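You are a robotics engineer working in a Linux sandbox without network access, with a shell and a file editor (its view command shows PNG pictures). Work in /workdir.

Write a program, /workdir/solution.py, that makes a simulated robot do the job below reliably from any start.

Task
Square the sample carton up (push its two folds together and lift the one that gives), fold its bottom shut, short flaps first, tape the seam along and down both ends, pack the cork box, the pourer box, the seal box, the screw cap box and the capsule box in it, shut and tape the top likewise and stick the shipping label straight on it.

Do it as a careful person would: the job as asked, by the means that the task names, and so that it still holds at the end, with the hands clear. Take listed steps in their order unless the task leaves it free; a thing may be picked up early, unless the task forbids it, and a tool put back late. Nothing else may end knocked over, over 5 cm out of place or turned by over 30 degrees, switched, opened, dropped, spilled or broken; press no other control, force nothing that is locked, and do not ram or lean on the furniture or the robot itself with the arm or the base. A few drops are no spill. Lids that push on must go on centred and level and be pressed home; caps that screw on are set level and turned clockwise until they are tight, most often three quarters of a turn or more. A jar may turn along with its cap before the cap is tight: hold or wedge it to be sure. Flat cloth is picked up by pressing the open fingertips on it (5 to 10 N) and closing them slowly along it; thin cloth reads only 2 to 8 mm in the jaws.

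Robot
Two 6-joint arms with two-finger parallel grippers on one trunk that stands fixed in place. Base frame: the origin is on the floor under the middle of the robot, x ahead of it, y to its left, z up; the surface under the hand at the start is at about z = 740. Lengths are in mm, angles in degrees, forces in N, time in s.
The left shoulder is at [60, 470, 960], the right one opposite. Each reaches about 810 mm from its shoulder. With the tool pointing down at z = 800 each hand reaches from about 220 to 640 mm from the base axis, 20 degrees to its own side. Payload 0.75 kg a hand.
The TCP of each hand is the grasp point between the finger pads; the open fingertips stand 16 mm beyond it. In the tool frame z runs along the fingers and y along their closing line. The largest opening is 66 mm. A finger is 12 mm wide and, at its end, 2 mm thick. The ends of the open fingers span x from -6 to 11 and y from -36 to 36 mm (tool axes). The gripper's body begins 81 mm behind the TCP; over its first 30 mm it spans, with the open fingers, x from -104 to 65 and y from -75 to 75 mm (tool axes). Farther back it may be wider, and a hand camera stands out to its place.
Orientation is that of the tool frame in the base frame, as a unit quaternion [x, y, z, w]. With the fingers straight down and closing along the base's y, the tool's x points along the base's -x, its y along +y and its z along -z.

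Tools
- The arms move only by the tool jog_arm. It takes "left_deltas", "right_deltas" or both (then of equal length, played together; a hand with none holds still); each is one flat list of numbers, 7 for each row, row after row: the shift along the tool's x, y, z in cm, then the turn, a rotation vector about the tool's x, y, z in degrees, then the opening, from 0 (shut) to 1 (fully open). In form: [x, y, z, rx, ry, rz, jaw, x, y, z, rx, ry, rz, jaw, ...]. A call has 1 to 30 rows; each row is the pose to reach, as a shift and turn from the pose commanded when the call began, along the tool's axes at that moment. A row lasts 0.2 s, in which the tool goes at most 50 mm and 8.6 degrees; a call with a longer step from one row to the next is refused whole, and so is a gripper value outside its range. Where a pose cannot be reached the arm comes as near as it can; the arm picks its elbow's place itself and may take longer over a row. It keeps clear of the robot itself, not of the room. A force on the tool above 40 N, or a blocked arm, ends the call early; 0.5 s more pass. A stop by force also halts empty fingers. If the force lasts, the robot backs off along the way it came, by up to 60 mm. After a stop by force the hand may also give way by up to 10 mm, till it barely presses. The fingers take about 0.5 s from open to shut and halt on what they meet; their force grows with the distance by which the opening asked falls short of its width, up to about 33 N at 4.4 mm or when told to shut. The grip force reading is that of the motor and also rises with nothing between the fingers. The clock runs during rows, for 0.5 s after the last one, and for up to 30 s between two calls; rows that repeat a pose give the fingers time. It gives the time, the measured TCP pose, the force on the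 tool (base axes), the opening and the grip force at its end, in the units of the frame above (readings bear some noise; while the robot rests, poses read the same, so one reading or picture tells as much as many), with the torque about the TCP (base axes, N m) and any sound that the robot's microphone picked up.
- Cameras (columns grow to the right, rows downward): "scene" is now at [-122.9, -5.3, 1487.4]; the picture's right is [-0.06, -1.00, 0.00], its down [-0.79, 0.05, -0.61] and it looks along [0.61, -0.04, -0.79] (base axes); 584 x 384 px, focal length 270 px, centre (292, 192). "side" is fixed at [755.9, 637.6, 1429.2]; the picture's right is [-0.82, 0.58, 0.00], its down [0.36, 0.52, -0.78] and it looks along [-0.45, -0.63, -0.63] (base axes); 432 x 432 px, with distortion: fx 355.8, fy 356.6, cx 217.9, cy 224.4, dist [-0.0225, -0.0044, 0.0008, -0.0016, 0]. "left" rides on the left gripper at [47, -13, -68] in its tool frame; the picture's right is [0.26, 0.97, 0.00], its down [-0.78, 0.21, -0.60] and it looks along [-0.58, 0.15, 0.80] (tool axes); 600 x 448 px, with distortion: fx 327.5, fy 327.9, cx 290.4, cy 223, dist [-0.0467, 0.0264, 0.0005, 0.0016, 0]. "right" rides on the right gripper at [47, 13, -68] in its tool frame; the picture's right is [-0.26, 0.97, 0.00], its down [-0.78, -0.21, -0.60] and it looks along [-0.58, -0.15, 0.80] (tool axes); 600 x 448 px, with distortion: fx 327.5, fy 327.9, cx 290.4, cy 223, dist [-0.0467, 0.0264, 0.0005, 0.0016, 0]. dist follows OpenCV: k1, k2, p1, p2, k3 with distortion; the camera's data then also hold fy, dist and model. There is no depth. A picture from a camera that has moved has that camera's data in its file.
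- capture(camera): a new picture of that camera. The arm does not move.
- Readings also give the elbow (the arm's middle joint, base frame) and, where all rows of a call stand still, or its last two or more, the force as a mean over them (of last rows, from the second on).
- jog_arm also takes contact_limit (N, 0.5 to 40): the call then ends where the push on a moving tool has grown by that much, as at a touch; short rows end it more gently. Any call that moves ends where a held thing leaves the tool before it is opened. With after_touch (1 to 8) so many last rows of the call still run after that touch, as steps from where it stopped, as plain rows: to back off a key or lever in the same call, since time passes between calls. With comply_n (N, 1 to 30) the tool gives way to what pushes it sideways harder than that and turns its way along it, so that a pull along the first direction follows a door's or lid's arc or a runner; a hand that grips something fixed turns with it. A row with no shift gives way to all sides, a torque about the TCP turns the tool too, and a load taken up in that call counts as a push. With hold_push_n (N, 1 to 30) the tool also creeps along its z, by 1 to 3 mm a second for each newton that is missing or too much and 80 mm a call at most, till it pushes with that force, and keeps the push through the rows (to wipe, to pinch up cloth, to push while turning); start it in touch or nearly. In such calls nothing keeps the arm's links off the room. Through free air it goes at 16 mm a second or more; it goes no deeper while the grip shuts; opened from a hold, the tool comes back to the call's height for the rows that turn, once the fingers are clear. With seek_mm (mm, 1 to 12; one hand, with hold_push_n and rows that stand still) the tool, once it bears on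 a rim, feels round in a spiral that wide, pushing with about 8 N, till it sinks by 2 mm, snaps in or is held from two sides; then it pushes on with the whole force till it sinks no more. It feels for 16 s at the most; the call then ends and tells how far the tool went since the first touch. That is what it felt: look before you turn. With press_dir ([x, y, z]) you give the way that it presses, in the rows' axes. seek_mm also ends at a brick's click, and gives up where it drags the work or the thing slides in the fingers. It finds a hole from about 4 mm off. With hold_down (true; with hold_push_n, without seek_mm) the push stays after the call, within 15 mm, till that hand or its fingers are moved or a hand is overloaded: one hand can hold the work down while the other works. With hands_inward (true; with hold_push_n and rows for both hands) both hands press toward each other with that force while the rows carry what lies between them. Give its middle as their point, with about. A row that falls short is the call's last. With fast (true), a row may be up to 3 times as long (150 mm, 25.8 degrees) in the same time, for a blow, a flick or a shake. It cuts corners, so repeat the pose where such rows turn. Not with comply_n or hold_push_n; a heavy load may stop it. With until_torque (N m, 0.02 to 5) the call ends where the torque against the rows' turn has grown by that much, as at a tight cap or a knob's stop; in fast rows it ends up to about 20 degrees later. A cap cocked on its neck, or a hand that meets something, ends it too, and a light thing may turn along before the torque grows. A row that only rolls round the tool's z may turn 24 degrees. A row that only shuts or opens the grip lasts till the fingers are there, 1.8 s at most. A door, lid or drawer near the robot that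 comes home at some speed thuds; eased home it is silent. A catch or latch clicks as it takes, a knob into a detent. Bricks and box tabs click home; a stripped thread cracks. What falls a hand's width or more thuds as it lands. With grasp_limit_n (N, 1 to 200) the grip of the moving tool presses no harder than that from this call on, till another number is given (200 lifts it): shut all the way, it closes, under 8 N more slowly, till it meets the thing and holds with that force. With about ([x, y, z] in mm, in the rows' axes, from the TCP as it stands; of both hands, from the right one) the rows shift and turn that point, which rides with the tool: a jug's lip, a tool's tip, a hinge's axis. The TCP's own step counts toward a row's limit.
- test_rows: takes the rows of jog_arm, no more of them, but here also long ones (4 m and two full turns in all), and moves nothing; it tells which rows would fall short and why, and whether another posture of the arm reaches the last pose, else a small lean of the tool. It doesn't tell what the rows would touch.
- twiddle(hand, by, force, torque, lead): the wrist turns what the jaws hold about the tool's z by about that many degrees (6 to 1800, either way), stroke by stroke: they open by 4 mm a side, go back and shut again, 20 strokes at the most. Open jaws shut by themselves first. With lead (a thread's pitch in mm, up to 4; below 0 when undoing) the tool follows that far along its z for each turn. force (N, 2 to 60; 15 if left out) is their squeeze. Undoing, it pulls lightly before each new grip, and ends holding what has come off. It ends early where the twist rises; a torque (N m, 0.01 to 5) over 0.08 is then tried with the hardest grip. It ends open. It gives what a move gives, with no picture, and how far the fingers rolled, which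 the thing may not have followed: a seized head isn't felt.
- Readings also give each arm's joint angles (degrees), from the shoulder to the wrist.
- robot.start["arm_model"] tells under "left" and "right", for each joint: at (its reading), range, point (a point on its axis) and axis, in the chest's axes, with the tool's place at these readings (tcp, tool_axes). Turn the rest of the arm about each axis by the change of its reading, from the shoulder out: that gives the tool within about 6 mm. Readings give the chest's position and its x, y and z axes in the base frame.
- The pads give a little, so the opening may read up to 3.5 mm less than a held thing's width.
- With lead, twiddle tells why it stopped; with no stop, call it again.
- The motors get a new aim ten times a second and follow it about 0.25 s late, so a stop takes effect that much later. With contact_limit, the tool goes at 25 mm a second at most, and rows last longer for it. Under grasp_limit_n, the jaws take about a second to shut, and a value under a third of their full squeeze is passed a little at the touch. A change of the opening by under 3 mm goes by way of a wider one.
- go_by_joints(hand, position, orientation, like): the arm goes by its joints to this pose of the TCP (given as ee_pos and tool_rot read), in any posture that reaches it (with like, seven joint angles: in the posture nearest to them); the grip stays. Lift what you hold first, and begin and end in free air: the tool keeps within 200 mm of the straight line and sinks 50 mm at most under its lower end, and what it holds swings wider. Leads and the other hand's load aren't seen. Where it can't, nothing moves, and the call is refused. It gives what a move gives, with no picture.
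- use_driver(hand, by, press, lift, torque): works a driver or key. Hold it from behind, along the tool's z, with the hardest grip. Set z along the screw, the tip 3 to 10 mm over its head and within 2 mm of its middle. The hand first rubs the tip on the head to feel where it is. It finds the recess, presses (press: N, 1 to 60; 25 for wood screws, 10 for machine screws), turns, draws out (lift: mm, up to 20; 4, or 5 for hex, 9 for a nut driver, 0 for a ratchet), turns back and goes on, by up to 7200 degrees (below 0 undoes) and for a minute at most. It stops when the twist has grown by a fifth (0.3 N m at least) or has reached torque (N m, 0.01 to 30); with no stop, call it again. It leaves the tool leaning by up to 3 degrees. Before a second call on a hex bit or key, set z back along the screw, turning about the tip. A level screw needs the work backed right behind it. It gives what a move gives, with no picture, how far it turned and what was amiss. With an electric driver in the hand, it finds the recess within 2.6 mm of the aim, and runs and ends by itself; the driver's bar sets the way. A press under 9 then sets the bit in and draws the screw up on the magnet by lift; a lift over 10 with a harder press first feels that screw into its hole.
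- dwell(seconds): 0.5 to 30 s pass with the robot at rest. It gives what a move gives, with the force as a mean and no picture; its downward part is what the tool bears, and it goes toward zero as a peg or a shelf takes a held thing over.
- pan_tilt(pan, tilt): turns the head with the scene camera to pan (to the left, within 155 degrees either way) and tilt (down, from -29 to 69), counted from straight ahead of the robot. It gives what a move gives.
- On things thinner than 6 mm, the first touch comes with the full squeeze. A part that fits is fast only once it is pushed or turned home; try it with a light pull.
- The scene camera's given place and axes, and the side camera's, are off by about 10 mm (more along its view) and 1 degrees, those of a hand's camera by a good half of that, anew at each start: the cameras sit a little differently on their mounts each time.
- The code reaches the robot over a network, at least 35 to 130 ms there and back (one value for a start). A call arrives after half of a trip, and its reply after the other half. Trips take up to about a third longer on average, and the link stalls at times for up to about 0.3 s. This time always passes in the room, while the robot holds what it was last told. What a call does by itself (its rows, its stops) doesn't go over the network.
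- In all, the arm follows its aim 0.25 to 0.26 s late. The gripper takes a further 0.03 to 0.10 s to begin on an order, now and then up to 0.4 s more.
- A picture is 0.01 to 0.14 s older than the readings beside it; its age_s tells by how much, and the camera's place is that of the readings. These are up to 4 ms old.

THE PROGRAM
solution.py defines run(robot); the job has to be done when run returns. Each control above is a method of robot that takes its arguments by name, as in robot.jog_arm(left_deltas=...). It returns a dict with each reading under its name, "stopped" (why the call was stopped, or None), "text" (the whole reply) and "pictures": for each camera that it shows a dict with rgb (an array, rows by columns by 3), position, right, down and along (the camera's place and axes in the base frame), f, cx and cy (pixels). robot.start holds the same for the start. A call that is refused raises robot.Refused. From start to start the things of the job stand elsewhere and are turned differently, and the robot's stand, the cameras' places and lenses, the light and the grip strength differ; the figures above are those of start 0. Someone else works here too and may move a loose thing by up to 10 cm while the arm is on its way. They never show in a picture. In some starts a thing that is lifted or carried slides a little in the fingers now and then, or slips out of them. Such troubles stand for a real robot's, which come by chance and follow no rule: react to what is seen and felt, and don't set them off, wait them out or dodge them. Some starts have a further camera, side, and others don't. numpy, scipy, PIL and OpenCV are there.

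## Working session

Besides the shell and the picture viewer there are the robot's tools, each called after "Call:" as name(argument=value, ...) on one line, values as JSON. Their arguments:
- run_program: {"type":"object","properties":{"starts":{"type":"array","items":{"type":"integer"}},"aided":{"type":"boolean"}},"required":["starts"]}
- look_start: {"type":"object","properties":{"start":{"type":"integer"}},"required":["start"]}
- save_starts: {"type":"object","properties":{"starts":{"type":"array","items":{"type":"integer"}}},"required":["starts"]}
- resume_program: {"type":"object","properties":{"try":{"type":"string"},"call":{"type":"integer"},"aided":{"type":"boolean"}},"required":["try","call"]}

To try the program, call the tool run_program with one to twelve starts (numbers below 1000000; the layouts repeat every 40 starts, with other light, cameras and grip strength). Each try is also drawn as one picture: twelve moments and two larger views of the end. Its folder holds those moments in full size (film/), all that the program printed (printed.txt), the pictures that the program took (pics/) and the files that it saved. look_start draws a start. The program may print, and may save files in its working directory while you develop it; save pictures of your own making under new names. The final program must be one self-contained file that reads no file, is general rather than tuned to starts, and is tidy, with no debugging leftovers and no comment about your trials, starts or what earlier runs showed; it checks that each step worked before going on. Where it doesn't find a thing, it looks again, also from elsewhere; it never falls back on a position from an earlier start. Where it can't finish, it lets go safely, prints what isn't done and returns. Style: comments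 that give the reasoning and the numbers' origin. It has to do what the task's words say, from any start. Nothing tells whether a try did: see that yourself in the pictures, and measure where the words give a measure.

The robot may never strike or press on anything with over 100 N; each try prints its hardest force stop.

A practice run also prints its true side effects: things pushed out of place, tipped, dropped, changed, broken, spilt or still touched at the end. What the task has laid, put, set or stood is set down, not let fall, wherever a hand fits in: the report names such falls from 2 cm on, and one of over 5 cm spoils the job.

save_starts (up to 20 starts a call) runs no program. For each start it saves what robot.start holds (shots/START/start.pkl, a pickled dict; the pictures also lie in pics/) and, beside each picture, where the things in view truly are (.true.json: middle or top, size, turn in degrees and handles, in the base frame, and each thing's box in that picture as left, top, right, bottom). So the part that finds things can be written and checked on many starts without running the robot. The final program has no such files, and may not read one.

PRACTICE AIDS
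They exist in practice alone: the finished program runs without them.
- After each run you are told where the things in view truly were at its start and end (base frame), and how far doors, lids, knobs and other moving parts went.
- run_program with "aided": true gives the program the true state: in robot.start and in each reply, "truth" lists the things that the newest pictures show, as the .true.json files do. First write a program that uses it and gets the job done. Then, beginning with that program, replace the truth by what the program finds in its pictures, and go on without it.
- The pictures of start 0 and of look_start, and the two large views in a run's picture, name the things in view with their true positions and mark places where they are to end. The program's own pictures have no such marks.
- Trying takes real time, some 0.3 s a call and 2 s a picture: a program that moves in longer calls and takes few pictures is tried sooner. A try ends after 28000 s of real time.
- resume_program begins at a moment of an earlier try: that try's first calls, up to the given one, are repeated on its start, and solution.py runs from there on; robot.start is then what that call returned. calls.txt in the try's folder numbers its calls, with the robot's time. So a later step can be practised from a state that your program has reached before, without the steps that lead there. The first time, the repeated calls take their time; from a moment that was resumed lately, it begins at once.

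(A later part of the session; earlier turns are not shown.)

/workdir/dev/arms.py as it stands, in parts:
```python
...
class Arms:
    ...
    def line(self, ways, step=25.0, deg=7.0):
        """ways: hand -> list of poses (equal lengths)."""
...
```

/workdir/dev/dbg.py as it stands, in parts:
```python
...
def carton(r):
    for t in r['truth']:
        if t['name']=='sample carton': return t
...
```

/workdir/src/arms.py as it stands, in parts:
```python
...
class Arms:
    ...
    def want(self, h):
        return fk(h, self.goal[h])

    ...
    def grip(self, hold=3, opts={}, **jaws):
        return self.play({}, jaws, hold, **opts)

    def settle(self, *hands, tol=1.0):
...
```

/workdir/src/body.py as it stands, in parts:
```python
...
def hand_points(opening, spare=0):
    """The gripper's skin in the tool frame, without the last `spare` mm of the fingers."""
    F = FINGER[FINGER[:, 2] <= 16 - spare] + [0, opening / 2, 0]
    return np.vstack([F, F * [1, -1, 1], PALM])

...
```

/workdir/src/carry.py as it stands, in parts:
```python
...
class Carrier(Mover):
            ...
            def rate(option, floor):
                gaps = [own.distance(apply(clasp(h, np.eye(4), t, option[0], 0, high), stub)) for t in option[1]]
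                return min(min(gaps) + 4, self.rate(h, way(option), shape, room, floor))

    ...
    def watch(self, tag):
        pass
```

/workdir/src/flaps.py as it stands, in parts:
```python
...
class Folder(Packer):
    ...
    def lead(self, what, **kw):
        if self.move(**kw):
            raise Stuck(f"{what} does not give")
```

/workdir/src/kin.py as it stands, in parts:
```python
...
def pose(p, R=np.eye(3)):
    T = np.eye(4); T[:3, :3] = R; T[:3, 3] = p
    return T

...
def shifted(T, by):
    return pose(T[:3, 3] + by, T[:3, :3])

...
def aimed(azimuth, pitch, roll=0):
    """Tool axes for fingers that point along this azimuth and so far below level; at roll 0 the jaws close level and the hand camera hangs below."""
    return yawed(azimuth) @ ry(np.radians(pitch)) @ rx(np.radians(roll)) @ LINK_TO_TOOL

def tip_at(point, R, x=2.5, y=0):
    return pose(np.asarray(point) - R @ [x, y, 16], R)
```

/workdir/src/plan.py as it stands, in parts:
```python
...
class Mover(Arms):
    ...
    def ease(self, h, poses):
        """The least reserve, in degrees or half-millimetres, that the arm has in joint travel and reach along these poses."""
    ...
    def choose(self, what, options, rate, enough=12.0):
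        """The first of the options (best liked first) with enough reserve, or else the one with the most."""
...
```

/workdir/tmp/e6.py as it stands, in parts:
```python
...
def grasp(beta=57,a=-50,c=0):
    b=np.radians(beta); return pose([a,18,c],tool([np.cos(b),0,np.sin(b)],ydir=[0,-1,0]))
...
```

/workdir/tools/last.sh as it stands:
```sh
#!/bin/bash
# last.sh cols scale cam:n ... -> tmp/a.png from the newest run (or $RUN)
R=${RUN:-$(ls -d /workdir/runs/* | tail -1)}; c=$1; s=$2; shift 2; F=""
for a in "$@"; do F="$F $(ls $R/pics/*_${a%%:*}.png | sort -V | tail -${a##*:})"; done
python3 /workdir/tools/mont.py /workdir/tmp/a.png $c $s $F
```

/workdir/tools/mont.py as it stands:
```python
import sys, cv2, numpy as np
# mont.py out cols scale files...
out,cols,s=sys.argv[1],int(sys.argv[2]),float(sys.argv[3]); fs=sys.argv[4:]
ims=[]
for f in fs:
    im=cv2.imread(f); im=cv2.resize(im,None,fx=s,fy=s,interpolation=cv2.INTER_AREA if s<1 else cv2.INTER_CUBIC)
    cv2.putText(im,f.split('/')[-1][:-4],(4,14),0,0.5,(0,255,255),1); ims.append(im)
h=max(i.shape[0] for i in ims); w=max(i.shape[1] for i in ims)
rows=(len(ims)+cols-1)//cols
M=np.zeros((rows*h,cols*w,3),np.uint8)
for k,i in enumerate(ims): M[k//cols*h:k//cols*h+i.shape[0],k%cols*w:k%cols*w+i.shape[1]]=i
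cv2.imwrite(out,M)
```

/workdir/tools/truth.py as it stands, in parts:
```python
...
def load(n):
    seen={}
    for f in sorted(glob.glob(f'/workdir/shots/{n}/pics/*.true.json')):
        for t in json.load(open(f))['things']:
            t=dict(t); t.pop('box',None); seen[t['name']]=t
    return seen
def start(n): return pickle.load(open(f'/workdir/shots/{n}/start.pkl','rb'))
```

View /workdir/tmp/a.png

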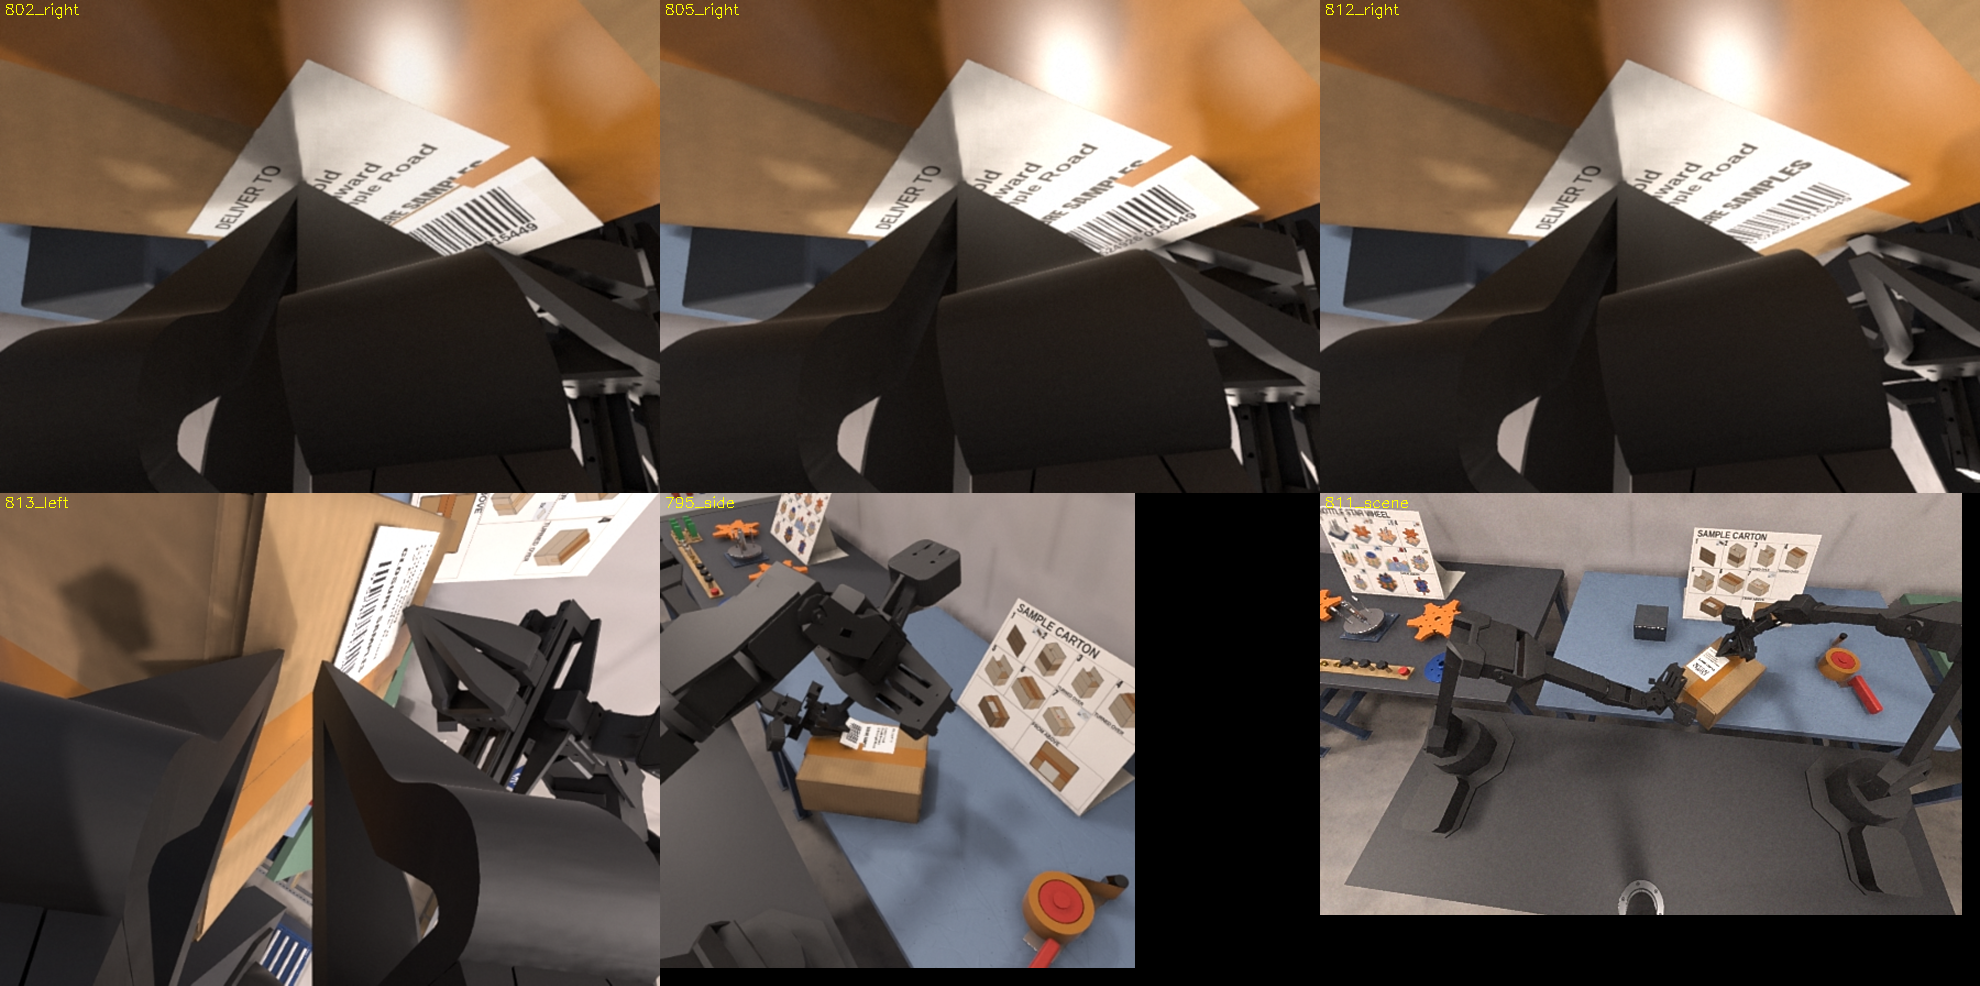

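```bash
cd /workdir
cat > src/label.py <<'E'
from handle import *

LABEL, LABEL_V = (114.0, 76.0), 43.0
PINCH = 13.0

def pinch(frame, x, z, pitch, skew, roll):
    """Jaws above and below the label's near edge. They tip about its short axis only, so it bends but doesn't twist."""
    return frame @ pose([x, 0, z], ry(np.radians(pitch))) @ tip_at([0, 0, 0], aimed(skew, 0, roll))

class Labeller(Taper):
    def label_ways(self, L, skew, roll, pitch):
        edge, spot = PINCH - LABEL[0] / 2, self.carton.T @ pose([0, LABEL_V, 0])
        at = pinch(L, edge, 0, pitch, skew, roll)
        take = [shifted(at, -35 * L[:3, 0]), at] + [pinch(L, edge - z / 3, z, pitch, skew, roll) for z in (30, 110)]
        lay = [pinch(spot, u, z, p, skew, roll) for u, z, p in ((-30, 85, 16), (-30, 52, 16), (-36, 38, 19), (-41, 22, 25), (-43, 11, 29), (-75, 11, 29), (-95, 50, 29))]
        return take, lay

    def take_label(self, L):
        h, room, shape = "left", self.room(), hand_points(23, 20)
        options = [(skew, roll, pitch) for skew in (0, -15, -30, 15, -45, -55) for pitch in (16, 22, 28) for roll in (90, -90)]
        take, lay = self.label_ways(L, *self.choose("take the label", options, lambda o, floor: min(
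            self.rate(h, way, shape, room, floor) for way in self.label_ways(L, *o)), enough=7))
        self.go(h, take[0], jaw=0.35)
        self.settle(h)
        self.lead("the way to the label", left=take[1], step=10)
        self.settle(h)
        self.grip(left=0.0)
        self.lead("the label", left=take[2:], step=10)
        return lay

    def stick_label(self, lay):
        C = self.carton
        self.go("left", lay[0])
        self.settle("left")
        self.lead("the label", left=lay[1:5], step=6)
        self.watch("laid")
        tip = lambda u, z, azimuth, pitch, roll: tip_at(C.at(u, LABEL_V, z), aimed(C.yaw + azimuth, pitch, roll))
        options = [(azimuth, pitch, roll) for azimuth in (160, 135, 110) for pitch in (55, 45) for roll in (0, 180)]
        style = self.choose("press the label", options, lambda o, floor: min(self.ease("right", [tip(-47, 0, *o)]), self.rate(
            "right", [tip(40, 25, *o)], hand_points(33), self.room(), floor, self.goal["left"])))
        press = lambda u: [Stop(tip(u, 12, *style), FREE), tip(u, 5, *style), Stop(push=-6 * UP)]
        self.go("right", tip(42, 35, *style), jaw=0.5)
        self.settle("right", tol=1.5)
        self.lead("the label", right=press(42), step=8)
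        self.lead("the label", left=[Stop(jaw=0.15), *lay[5:]], step=8)
        self.go("left", REST["left"])
        for u in (26, 9, -9, -28, -47):
            self.lead("the label", right=[Stop(push=FREE), shifted(self.want("right"), 8 * UP)] + press(u), step=12)
        self.lead("the label", right=[Stop(push=FREE), shifted(self.want("right"), 50 * UP)], step=15)
E
cat runs/010_start8/solution.py; echo ------; cat runs/014_start8/solution.py; echo ------; cat runs/017_start8/solution.py; echo -----; cat tmp/e1.py; cat runs/014_start8/printed.txt | cut -c1-170; cat runs/017_start8/printed.txt | cut -c1-170
```

```text
import sys; sys.path.insert(0,'/workdir/dev')
from dbg import *
def run(robot):
    A=Arms(robot); hard_cal(A,8)
    O=np.array([445,-165,740.]); yaw=-90
    W=lambda u,v,z: O+rz(np.radians(yaw))@[u,v,z]
    tip=lambda p,R,y=0: pose(np.array(p)-16*R[:,2]-y*R[:,1],R)
    RR=lambda t: tool([0.25,np.sin(np.radians(t)),-np.cos(np.radians(t))],[0,1,0]); RL=tool([0.2,-0.38,-1],[1,0.0,0])
    A.jump('left',tip(W(-128,-25,120),RL)); A.jump('right',tip(W(300,-25,120),RR(22))); A.grip(left=0,right=0)
    for zl,zr,tl in ((2,9,30),(2,11.5,30),(2,6,22),(2,3,15)):
        R=RR(tl)
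        A.move(left=tip(W(-134,-25,20),RL),right=tip(W(300,-25,20),R))
        A.move(left=tip(W(-134,-25,zl),RL),right=tip(W(300,-25,zr),R),step=6)
        A.move(left=tip(W(-124,-25,zl),RL),right=tip(W(289,-25,zr),R),step=5); print('z',A.tcp('left')@[0,0,16,1],A.tcp('right')@[0,0,16,1])
        for s in (15,32):
            if A.move(left=tip(W(-124+s*0.65,-25-0.6*s,zl-0.15*s),RL),right=tip(W(289-s,-25,zr+0.1*s),R),step=5): break
            brief(A,s,'side')
        if angle(LOG[-1])>5: break
        A.move(right=tip(W(289-s,-25,zr+22),R),step=4); brief(A,'lift','side')
        if angle(LOG[-1])>5: break
        A.move(right=tip(W(289-s,-25,zr),R),step=8)
        A.move(left=tip(W(-134,-25,zl),RL),right=tip(W(305,-25,zr),R),step=10)
        c=carton(shot(A,'side')); O[:2]=c['centre'][:2]; yaw=c['yaw']
    save(A,'end')
------
import sys; sys.path.insert(0,'/workdir/dev')
from dbg import *
def run(robot):
    A=load(robot,'010_start8_end'); A.calls=32
    O=np.array([457,-155,740.]); yaw=-92
    W=lambda u,v,z: O+rz(np.radians(yaw))@[u,v,z]
    RR=lambda t: tool([0.25,np.sin(np.radians(t)),-np.cos(np.radians(t))],[0,1,0]); R=RR(30); RL=tool([0.2,-0.38,-1],[1,0.0,0])
    # state of run 011 at call 32
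    O0=np.array([450,-160,740.]); W0=lambda u,v,z: O0+rz(np.radians(-91))@[u,v,z]
    for h,T in (('right',tip(W0(205,-25,4+170*np.sin(np.radians(60))-14),R)),('left',tip(W0(-124,-25,0.8),RL))):
        q=ik(h,T,A.goal[h]); A.way[h]=np.sign(q-A.goal[h]); A.goal[h]=q
    A.way['left']=-A.way['left']*0+np.sign(A.goal['left']-load(robot,'010_start8_end').goal['left'])
    for h in HANDS: A.sent[h]=A.command(h,A.goal[h],A.way[h])
    def P(th,rho,ov=4):
        t=np.radians(th); r=np.radians(rho); M=np.array([[np.cos(r),np.sin(r)],[-np.sin(r),np.cos(r)]])
        e=np.array([np.cos(t),np.sin(t)]); n=np.array([np.sin(t),-np.cos(t)])
        a=M@(np.array([-240,0])+14*e-5*n); c=M@(150*e+5*n); d=unit(c-a)
        a=a+ov*d+[120,4]; c=c-ov*d+[120,4]
        tl=np.radians(21+rho); 
        return tip(W(a[0],-25,a[1]),tool([0.2+rho/200,-np.sin(tl),-np.cos(tl)],[1,0.0,0])),tip(W(c[0],-25,c[1]),R)
    def go(L,tag):
        ps=[P(*l) for l in L]; s=A.move(left=[p[0] for p in ps],right=[p[1] for p in ps],step=12,deg=4); brief(A,tag,'side'); return s
    go([(62,0)],62)
    go([(70,5),(80,11),(90,17)],90)
    go([(100,23),(115,32)],115)
    go([(130,42)],130)
    save(A,'130')
    go([(115,28),(100,14),(90,4),(85,0)],85)
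    go([(75,0,-10)],75)
    A.move(right=tip(W(230,-25,150),R)); brief(A,'free','side')
    A.call('dwell',seconds=10); brief(A,'10s','side')
    save(A,'end')
------
import sys; sys.path[:0]=['/workdir/dev','/workdir/tmp']
from e1 import *
def shift(T,d): return pose(T[:3,3]+d,T[:3,:3])
def run(robot):
    A=load(robot,'014_start8_end'); A.calls=48
    A.move(left=shift(A.want('left'),[0,30,200]),right=shift(A.want('right'),[0,-50,100]),jaws=dict(left=1,right=1))
    T=hold(58,0,back=45)
    A.jump('left',shift(T['left'],[0,0,120]),np.radians([-42,52,90,33,-57,71])); A.jump('right',shift(T['right'],[0,0,120]),np.radians([-22,47,112,-97,-93,-69]))
    A.move(**T); brief(A,'pre','side')
    def go(L,tag,**k): s=A.move(left=[t['left'] for t in L],right=[t['right'] for t in L],**k); brief(A,tag,'side')
    go([hold(58,2),hold(66,4),hold(75,6)],75,step=8)
    go([hold(83,8),hold(90,12)],90,step=8)
    H=hold(90,12)
    go([flip(H,0,85)],'up',step=15)
    go([flip(H,a,85,(-70*a/90,20*a/90,0)) for a in range(10,91,10)],'turned',step=15,deg=5)
    go([flip(H,90,45,(-70,20,0))],'down',step=8)
    save(A,'down')
    go([flip(hold(90,0,back=40),90,45,(-70,20,0))],'free',step=8)
    save(A,'end')
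-----
import sys; sys.path.insert(0,'/workdir/dev')
from dbg import *
O=np.array([466,-150,740.]); yaw=-94; Rc=rz(np.radians(yaw))
W=lambda u,v,z: O+Rc@[u,v,z]
def hold(th,ov,g=25,back=0):
    t=np.radians(th); e=np.array([np.cos(t),0,np.sin(t)]); n=np.array([np.sin(t),0,-np.cos(t)]); out={}
    for h,s in (('left',1),('right',-1)):
        gg=np.radians(g if h=='left' else 10)
        R=Rc@tool([s*np.cos(gg),np.sin(gg),0],xdir=[0,1,0])
        p=np.array([-120*s,0,4])+(92 if s>0 else 156)*e-s*4*n+[s*(ov-back),0,34*s]
        out[h]=tip(W(*p),R,x=-4)
    return out
def flip(Ts,deg,lift,shift=(0,0,0)):
    c=W(0,0,89); M=pose(c+[0,0,lift]+shift,turn(Rc[:,0],-deg))@pose(-c)
    return {h:M@T for h,T in Ts.items()}
if __name__=='__main__':
    for Ts in (hold(58,0,back=40),hold(58,0),hold(90,8),flip(hold(90,8),0,85),flip(hold(90,8),45,85,(-30,10,0)),flip(hold(90,8),90,47,(-70,20,0))):
        print([np.degrees(q).round() for h in HANDS for q in ik_all(h,Ts[h]) if margin(q)>0])
34 62 le[ 17 21 -10]F[-1 10 -5] re[ 10 -23  6]F[ -6 -12 11] C [473.0, -142.0, 747.0] yaw -93.0 tilt 2 lw=54 lbf=0 rw=54 rbf=-0 bw=126 fbf=0 bbf=0 ltf=0
36 90 le[13 12 -3]F[10 -6 -5] re[ 13 -18 14]F[-2 -8 11] C [471.0, -149.0, 785.0] yaw -93.0 tilt 21 lw=86 lbf=0 rw=86 rbf=-0 bw=94 bbf=0 fbf=0 ltf=0
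38 115 le[ 3 3 -3]F[ 8 -9 -8] re[ 16 -13 18]F[-2 -7 14] C [466.0, -162.0, 814.0] yaw -90.0 tilt 37 lw=112 lbf=0 rw=112 rbf=-0 bw=68 bbf=0 fbf=0 ltf=0
40 130 le[ 0 3 -6]F[ 0 2 -2] re[15 -9 19]F[-4 -6 19] C [466.0, -175.0, 828.0] yaw -90.0 tilt 46 lw=128 lbf=0 rw=128 rbf=-0 bw=52 bbf=0 fbf=0 ltf=0
CHECKPOINT 014_start8 130 call 40 t 38.3
42 85 le[27 24 0]F[-12 28  5] re[ 20 -34 12]F[ -3 -18 16] C [489.0, -135.0, 752.0] yaw -96.0 tilt 5 lw=72 lbf=13 rw=72 rbf=-0 bw=108 fbf=-2 bbf=0 rtf=-0
44 75 le[14 13 -3]F[12 -8 -5] re[ 5 -4 7]F[ 6 -2 3] C [478.0, -137.0, 749.0] yaw -96.0 tilt 3 lbf=1 lw=67 rw=67 rbf=-0 bw=113 fbf=1 bbf=0 rtf=-0
46 free le[ 0 0 -2]F[ 8 -11 -5] re[ 0 -2 1]F[ 4 0 -1] C [466.0, -150.0, 742.0] yaw -94.0 tilt 0 lw=58 lbf=1 rw=58 rbf=-0 fbf=1 ltf=0 bw=122 bbf=0
48 10s le[1 0 1]F[ 6 -7 -4] re[-1 -2 1]F[ 2 0 -2] C [466.0, -150.0, 742.0] yaw -94.0 tilt 0 lw=58 lbf=1 rw=58 rbf=-0 fbf=1 ltf=0 bw=122 bbf=0
CHECKPOINT 014_start8 end call 48 t 55.9
53 pre le[3 1 0]F[-6 5 5] re[ 0 0 -2]F[-4 2 4] C [466.0, -150.0, 742.0] yaw -94.0 tilt 0 lw=58 rw=58 lbf=1 ltf=0 rbf=-0 rtf=-0 bw=122
55 75 le[5 3 0]F[ 8 -7 -7] re[ 3 -4 0]F[ 5 -4 -7] C [471.0, -150.0, 742.0] yaw -95.0 tilt 0 lw=76 rw=76 lbf=1 rbf=-0 rtf=-0 ltf=0 bw=104 bbf=0 btf=0
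57 90 le[11 10 0]F[ 8 -4 -7] re[ 5 -11  0]F[ 2 -4 -8] C [475.0, -149.0, 742.0] yaw -95.0 tilt 0 rw=90 lw=90 lbf=1 rbf=-0 rtf=-0 ltf=0 bw=90 bbf=0 btf=0
59 up le[12 11 -5]F[ 6 -1 -7] re[ 6 -10 -2]F[ 6 -6 -7] C [475.0, -146.0, 823.0] yaw -95.0 tilt 1 rw=89 lw=89 lbf=1 rbf=-0 rtf=-0 ltf=0 bw=91 bbf=0
61 turned le[ 9 11 -3]F[-10 12  2] re[ 6 -11  0]F[ 1 -5 2] C [314.0, -119.0, 909.0] yaw -93.0 tilt 89 rw=87 lw=87 lbf=1 rbf=-0 rtf=-0 ltf=0 bw=93 bbf=0
63 down le[13 12 2]F[-3 8 6] re[ 6 -11  4]F[-6 -7 9] C [316.0, -118.0, 876.0] yaw -94.0 tilt 90 rw=88 lw=88 rtf=-0 lbf=1 rbf=-0 ltf=0 bw=92 bbf=0
CHECKPOINT 017_start8 down call 63 t 81.2
65 free le[ 0 -1 1]F[ 9 -7 -6] re[0 1 1]F[ 2 0 -3] C [311.0, -118.0, 876.0] yaw -93.0 tilt 90 rw=87 lw=87 rtf=-0 lbf=1 ltf=0 rbf=-0 bw=93 btf=0
CHECKPOINT 017_start8 end call 65 t 83.3
```

```bash
cd /workdir; python3 tools/mont.py tmp/a.png 4 1 $(for n in 0 3 6 10 13 16 18 21 24 28 33 39; do echo shots/$n/pics/000_scene.png; done); cat dev/cam0.py tmp/pnp.py tmp/ba.py
```

```text
import cv2
from kin import *
class Cam:
    def __init__(s,p,T=None):
        s.rgb=p['rgb']; s.K=np.array([[p['f'],0,p['cx']],[0,p.get('fy',p['f']),p['cy']],[0,0,1.]]); s.d=np.array(p.get('dist',[0]*5),float)
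        R=Rot.from_matrix(np.column_stack([p['right'],p['down'],p['along']])).as_matrix()
        s.T=pose(p['position'],R) if T is None else T
    def proj(s,P,T=None):
        T=s.T if T is None else T
        c=(np.asarray(P,float)-T[:3,3])@T[:3,:3]; z=np.maximum(c[...,2],1e-3); x=c[...,0]/z; y=c[...,1]/z; r=np.minimum(x*x+y*y,2.5)
        k1,k2,p1,p2,k3=s.d; g=1+r*(k1+r*(k2+r*k3))
        return np.stack([s.K[0,0]*(x*g+2*p1*x*y+p2*(r+2*x*x))+s.K[0,2],s.K[1,1]*(y*g+p1*(r+2*y*y)+2*p2*x*y)+s.K[1,2]],-1)
    def rays(s,px,T=None):
        T=s.T if T is None else T
        n=cv2.undistortPoints(np.asarray(px,float).reshape(-1,1,2),s.K,s.d).reshape(-1,2)
        return np.column_stack([n,np.ones(len(n))])@T[:3,:3].T
    def onz(s,px,z,T=None):
        T=s.T if T is None else T
        r=s.rays(px,T); return T[:3,3]+r*((z-T[2,3])/r[:,2])[:,None]
    def draw(s,segs,im=None,col=(0,255,0),T=None):
        im=s.rgb[:,:,::-1].copy() if im is None else im
        for a,b in segs:
            p=s.proj(np.linspace(a,b,12),T); cv2.polylines(im,[(np.clip(p,-5000,5000)*8).astype(np.int32)],False,col,1,cv2.LINE_AA,3)
        return im
def mont(ims,cols,s=1,out='/workdir/tmp/a.png'):
    ims=[cv2.resize(i,None,fx=s,fy=s,interpolation=cv2.INTER_AREA if s<1 else cv2.INTER_CUBIC) for i in ims]
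    h=max(i.shape[0] for i in ims); w=max(i.shape[1] for i in ims); rows=(len(ims)+cols-1)//cols
    M=np.zeros((rows*h,cols*w,3),np.uint8)
    for k,i in enumerate(ims): M[k//cols*h:k//cols*h+i.shape[0],k%cols*w:k%cols*w+i.shape[1]]=i
    cv2.imwrite(out,M)
import pickle,sys; sys.path[:0]=['dev']
from cam0 import *
from scipy.optimize import least_squares
from scipy.ndimage import map_coordinates as mc
def perturb(T,x): return pose(T[:3,3]+x[3:6],Rot.from_rotvec(x[:3]/300).as_matrix()@T[:3,:3])
def zt(u): return np.interp(u,[-120,50,290],[747.5,753.5,753])
def solve(cam,F,dims):
    f=cv2.GaussianBlur(cam.rgb.astype(np.float32),(0,0),0.8); S=f.sum(2)+1
    br=(f[...,0]-f[...,2])/S
    brown=(br>0.1)&(S>150); blue=(br<-0.04)&(S>120)
    n,lab,st,_=cv2.connectedComponentsWithStats(brown.astype(np.uint8)); 
    keep=np.isin(lab,[i for i in range(1,n) if st[i,4]>4000 and np.median(br[lab==i])<0.24])
    k=np.ones((3,3),np.uint8)
    edge=keep&(cv2.dilate(blue.astype(np.uint8),k,iterations=3)>0)&(cv2.erode(keep.astype(np.uint8),k)==0)
    px=np.argwhere(edge)[::4,::-1].astype(float)
    dark=(cv2.morphologyEx(keep.astype(np.uint8),cv2.MORPH_CLOSE,np.ones((11,11),np.uint8))>0)&(S<130)&(cv2.morphologyEx((S<150).astype(np.uint8),cv2.MORPH_OPEN,np.ones((9,9),np.uint8))==0)
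    dark&=cv2.distanceTransform(1-cv2.morphologyEx((S<150).astype(np.uint8),cv2.MORPH_OPEN,np.ones((13,13),np.uint8)),cv2.DIST_L2,3)>12
    sp=np.argwhere(dark)[::4,::-1].astype(float)
    Fi=np.linalg.inv(F)
    def loc(p,T): return cam.onz(p,751,T)@Fi[:3,:3].T+Fi[:3,3]
    def res(x):
        T=perturb(cam.T,x); q=loc(px,T); d=np.maximum(np.abs(q[:,0]-85)-205,np.abs(q[:,1])-135)
        r=[d,x[3:]*1.0,x[:3]*0.1]
        if len(sp): r.append(loc(sp,T)[:,0]-50)
        return np.concatenate(r)
    x=np.zeros(6)
    for fs in(20,6,2): x=least_squares(res,x,loss='cauchy',f_scale=fs).x
    T=perturb(cam.T,x)
    W=lambda u,v,dz=0:F[:3,:3]@np.array([u,v,0])+F[:3,3]+[0,0,zt(u)+dz]
    # name,a,b,kind
    E=[]
    for s in(-1,1):
        E+=[('longedge',W(56,s*dims['le']),W(282,s*dims['le']),'e'),('slot',W(50,s*58),W(50,s*126),'d'),('lc',W(60,s*50.5),W(280,s*50.5),'d'),('sc',W(-110,s*47),W(40,s*47),'d')]
        E+=[('Af',W(-120+dims['a'],s*56),W(-120+dims['a'],s*126),'e'),('Cf',W(290-dims['c'],s*56),W(290-dims['c'],s*126),'e')]
    E+=[('mid',W(50,-42),W(50,42),'d')]
    logS=np.log(cv2.GaussianBlur(S,(0,0),1.0))
    for rng in(8,4):
        obs=[]
        for name,a,b,kind in E:
            P=np.linspace(a,b,int(np.linalg.norm(b-a)/6)); p=cam.proj(P,T); t=cam.proj(P+unit(b-a),T)-p; t/=np.linalg.norm(t,axis=1)[:,None]; nn=t[:,::-1]*[1,-1]
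            if kind=='e':
                c=cam.proj(W(85,0),T); nn*=np.sign(((p-c)*nn).sum(1))[:,None]
            o=np.arange(-rng-6,rng+6.1,0.5)
            for i in range(len(P)):
                if not(12<p[i,0]<588 and 12<p[i,1]<436): continue
                g=p[i]+o[:,None]*nn[i]
                def prof(im): return np.mean([mc(im,(g+j*t[i])[:,::-1].T,order=1) for j in(-3,-1.5,0,1.5,3)],0)
                B=prof(br); Ls=prof(logS)
                if kind=='e':
                    if not(B[0]>0.1 and B[-1]<-0.02 and Ls[-1]>4.7): continue
                    D=prof(f[...,0]); sc=-np.gradient(D)
                else:
                    if not(B[0]>0.1 and B[-1]>0.1 and min(Ls[0],Ls[-1])>5.2): continue
                    sc=np.zeros_like(Ls); sc[12:-12]=(Ls[:-24]+Ls[24:])/2-Ls[12:-12]
                j=12+np.argmax(sc[12:-12])
                if sc[j]<0.02: continue
                w=np.maximum(sc[j-4:j+5]-0.5*sc[j],0); obs.append((name,P[i],p[i]+nn[i]*(o[j-4:j+5]@w/w.sum()),nn[i]))
        P=np.array([o[1] for o in obs]); q=np.array([o[2] for o in obs]); N=np.array([o[3] for o in obs])
        r=least_squares(lambda x:np.r_[((cam.proj(P,perturb(cam.T,x))-q)*N).sum(1),x[3:]*0.03],x,loss='soft_l1',f_scale=0.5); x=r.x; T=perturb(cam.T,x)
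    return T,obs,np.sqrt(np.mean(r.fun[:-3]**2)),np.sqrt(np.diag(np.linalg.inv(r.jac.T@r.jac))),[(a,b) for _,a,b,_ in E]
if __name__=='__main__':
  np.set_printoptions(precision=1,suppress=True,linewidth=200)
  for run,c in(('004_start8',(445,-165)),('004_start26',(428,-140.5))):
    L=pickle.load(open(f'runs/{run}/log.pkl','rb'))[:48]
    F=pose([*c,0],rz(-np.pi/2)); out=[]; ims=[]
    for d in L:
        cam=Cam(d['pic']); T,obs,rms,sd,segs=solve(cam,F,dict(le=135,a=2,c=2)); h=d['pic']['cam']
        q=q_of(h,d[h+'_joint angles']); Tr=fk(h,q); Tt=T@np.linalg.inv(cam.T)@Tr
        e=np.degrees(Rot.from_matrix(Tt[:3,:3]@Tr[:3,:3].T).as_rotvec())
        qt=min(ik_all(h,Tt),key=lambda a:np.abs(a-q).sum())
        if run=='004_start8': print(h[0],np.degrees(q).round(),'dp',Tt[:3,3]-Tr[:3,3],'dr',e,'dq',np.degrees(qt-q),'%.2f'%rms,len(obs),'%.1f'%sd[3:].max())
        out.append(dict(h=h,q=q,T=T,Tr=Tr,Tt=Tt,obs=obs,cam=cam,rms=rms,cmd=d['cmd'][h])); ims.append(cam.draw(segs,T=T))
    pickle.dump(out,open(f'tmp/{run}.pkl','wb'))
  mont(ims[::4],4,0.6)
import pickle,sys; sys.path[:0]=['dev','tmp']
from pnp import *
np.set_printoptions(precision=2,suppress=True,linewidth=200)
def grav(h,q):
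    T,P,A=fk(h,q,True); s,e,w=P[0],P[2],P[3]; z=T[:3,2]
    m=[(0.8,(s+e)/2+0.2*(e-s),1),(0.32,e+0.4*(w-e),2),(0.41,e+0.85*(w-e),3),(0.12,w+40*z,4),(0.55,w+105*z+5*T[:3,0],5)]
    return np.array([sum(np.cross(c-P[j],[0,0,-9.81*mm])@A[j]/1000 for mm,c,k in m if k>=j) for j in range(6)])
def model(o,x,lvl):
    g=o['g']; dq=x[:6].copy()
    if lvl>=1: dq=dq+x[12:18]*g/np.array([1,5,3,.5,.5,.1])
    if lvl>=2: dq=dq+x[18:24]*np.tanh(g/0.03)+x[24:30]*o['dir']
    if lvl>=3: dq=dq+x[30:36]*(o['q']-[0,.5,1.3,0,1.2,0])
    return fk(o['h'],o['q']+np.radians(dq))@pose(x[6:9],Rot.from_rotvec(np.radians(x[9:12])).as_matrix())@o['M']
def fit(O,lvl,x0=None):
    def res(x):
        r=[]
        for o in O: r.append(((o['cam'].proj(o['P'],model(o,x,lvl))-o['p'])*o['N']).sum(1))
        return np.concatenate(r+[x*0.3])
    r=least_squares(res,np.zeros(36) if x0 is None else x0,loss='soft_l1',f_scale=1.0)
    return r.x,np.median(np.abs(r.fun[:-36]))*1.48
def pack(o): o['P'],o['p'],o['N']=(np.array([a[k] for a in o['obs']]) for k in(1,2,3))
if __name__=='__main__':
  ALL={}
  for run,c in(('004_start8',(445,-165)),('004_start26',(428,-140.5))):
    L=pickle.load(open(f'runs/{run}/log.pkl','rb'))[:48]; F=pose([*c,0],rz(-np.pi/2))
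    for h in('right','left'):
        O=[]; prev=None
        for d in L:
            if d['pic']['cam']!=h: continue
            cam=Cam(d['pic']); q=q_of(h,d[h+'_joint angles']); Tr=pose(d[h+'_ee_pos'],Rot.from_quat(d[h+'_tool_rot']).as_matrix())
            o=dict(h=h,q=q,cam=cam,M=np.linalg.inv(fk(h,q))@cam.T,g=grav(h,q),dir=np.zeros(6) if prev is None else np.sign(q-prev),T0=cam.T.copy()); prev=q; O.append(o)
            try: o['T'],o['obs'],o['rms'],o['sd'],_=solve(cam,F,dict(le=135,a=2,c=2)); pack(o)
            except Exception: o['rms']=9
        x,_=fit([o for o in O if o['rms']<0.8 and len(o['obs'])>100],0)
        for o in O:
            o['cam'].T=model(o,x,0)
            try: o['T'],o['obs'],o['rms'],o['sd'],_=solve(o['cam'],F,dict(le=135,a=2,c=2)); pack(o)
            except Exception: o['rms']=9
        O=[o for o in O if o['rms']<1.2]; ALL[run,h]=O
        print(run,h,len(O),'single rms',np.median([o['rms'] for o in O]))
        for lvl in range(4):
            x,rms=fit(O,lvl,x); print(lvl,'rms %.2f'%rms,*[x[i:i+6] for i in range(0,[12,18,30,36][lvl],6)])
  pickle.dump(ALL,open('tmp/all.pkl','wb'))
  acc={}
  for O in ALL.values():
    for o in O:
        for (name,P,p,N) in o['obs']:
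            acc.setdefault(name,[]).append(((p-o['cam'].proj(P,o['T']))@N))
  print({k:round(float(np.median(v)),2) for k,v in acc.items()})
```

View /workdir/tmp/a.png

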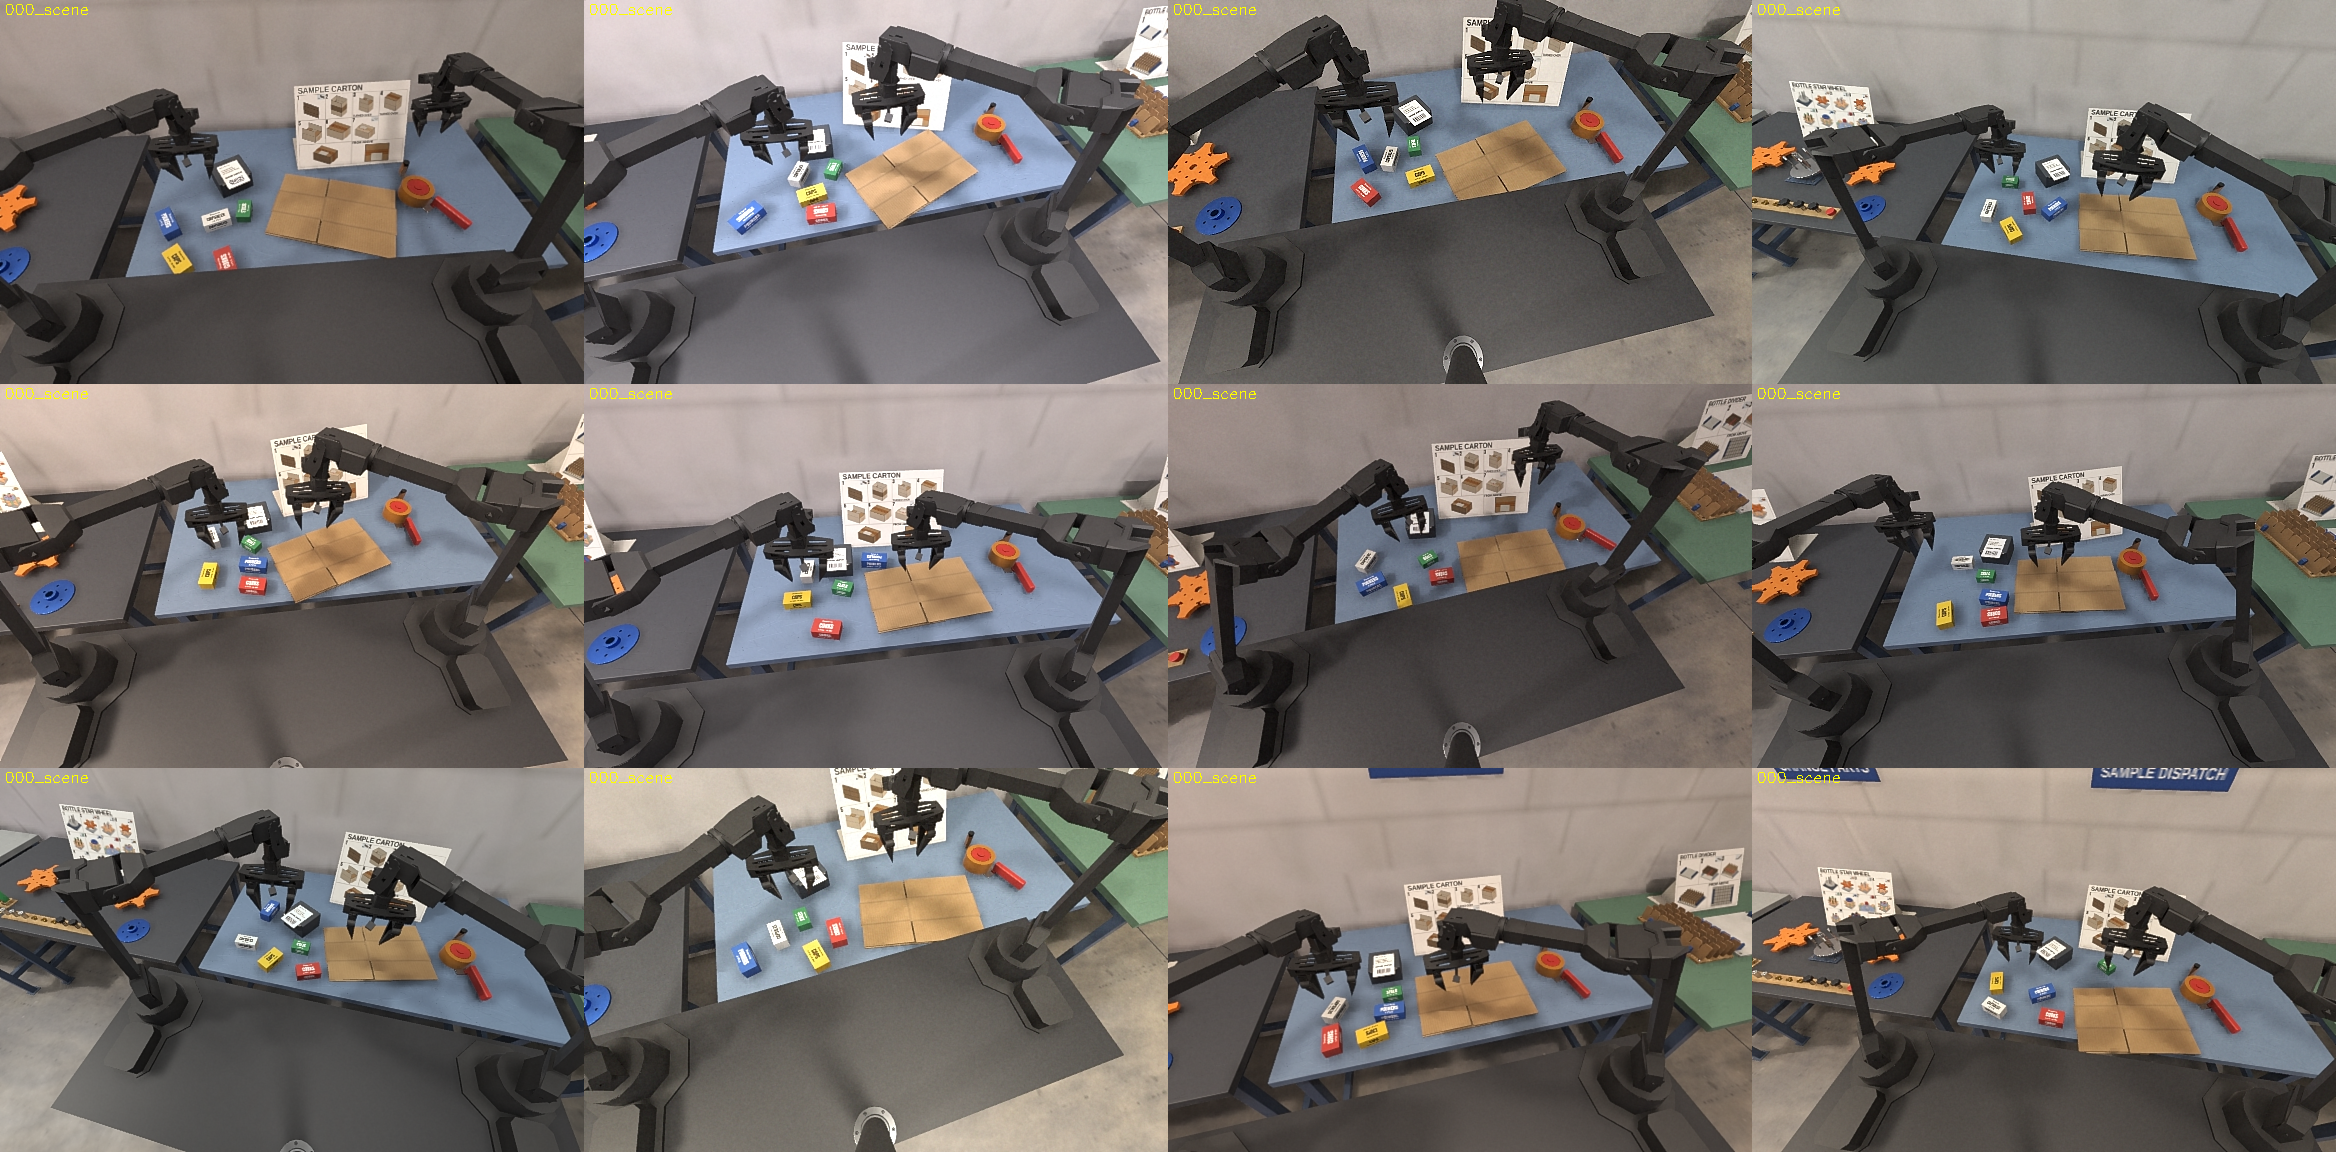

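```bash
cd /workdir
cat tools/truth.py; cat > tmp/c1.py <<'E'
import sys,pickle,json,cv2,numpy as np
np.set_printoptions(precision=2,suppress=True,linewidth=200)
plot=np.zeros((900,1200,3),np.uint8); refs={}
for n in range(40):
    S=pickle.load(open(f'/workdir/shots/{n}/start.pkl','rb'))
    for cam,p in S['pictures'].items():
        if cam=='side': continue
        f=cv2.GaussianBlur(p['rgb'].astype(np.float32),(0,0),0.8)+4; L=np.log(f); a=L[...,0]-L[...,1]; b=L[...,2]-L[...,1]
        m=(b-a>0.25)&(b-a<0.9)&(f.mean(2)>60)
        if m.sum()<3000: continue
        ref=np.median(L[m],0); refs.setdefault(cam,[]).append(np.r_[ref[0]-ref[1],ref[2]-ref[1],np.exp(ref[1])])
        T=json.load(open(f'/workdir/shots/{n}/pics/000_{cam}.true.json'))
        T=T if isinstance(T,list) else T['things']
        if n==0 and cam=='scene': print(T[0])
        sel=np.zeros(m.shape,bool)
        for t in T:
            k=[k for k in t if 'box' in k and k!='name']
            if k: l,u,r,d=[int(max(0,v)) for v in t[k[0]]]; sel[u:d,l:r]=True
        sel&=(f.max(2)>55)
        x=((a-(ref[0]-ref[1]))[sel]*350+450).astype(int).clip(0,1199); y=(300-(b-(ref[2]-ref[1]))[sel]*250).astype(int).clip(0,899)
        plot[y,x]=p['rgb'][sel][:,::-1]
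for k,v in refs.items(): v=np.array(v); print(k,len(v),v.mean(0),v.std(0),v.min(0),v.max(0))
for a in np.arange(-1,2.1,.5): cv2.line(plot,(int(450+a*350),0),(int(450+a*350),899),(255,255,255),1); cv2.putText(plot,str(a),(int(455+a*350),15),0,.5,(255,255,255))
for b in np.arange(-2,1.1,.5): cv2.line(plot,(0,int(300-b*250)),(1199,int(300-b*250)),(255,255,255),1); cv2.putText(plot,str(b),(5,int(295-b*250)),0,.5,(255,255,255))
cv2.imwrite('/workdir/tmp/a.png',plot)
E
python3 tmp/c1.py
```

```text
import json,glob,pickle
def load(n):
    seen={}
    for f in sorted(glob.glob(f'/workdir/shots/{n}/pics/*.true.json')):
        for t in json.load(open(f))['things']:
            t=dict(t); t.pop('box',None); seen[t['name']]=t
    return seen
def start(n): return pickle.load(open(f'/workdir/shots/{n}/start.pkl','rb'))
right 30 [ -0.2    0.24 123.07] [ 0.07  0.12 14.4 ] [-0.34  0.12 96.93] [ -0.12   0.47 165.19]
left 37 [ -0.23   0.3  131.54] [ 0.09  0.13 21.34] [-0.41  0.13 97.72] [ -0.08   0.46 172.7 ]
scene 22 [ -0.16   0.18 130.42] [ 0.04  0.1  24.06] [-0.24  0.1  65.67] [ -0.11   0.5  176.25]
```

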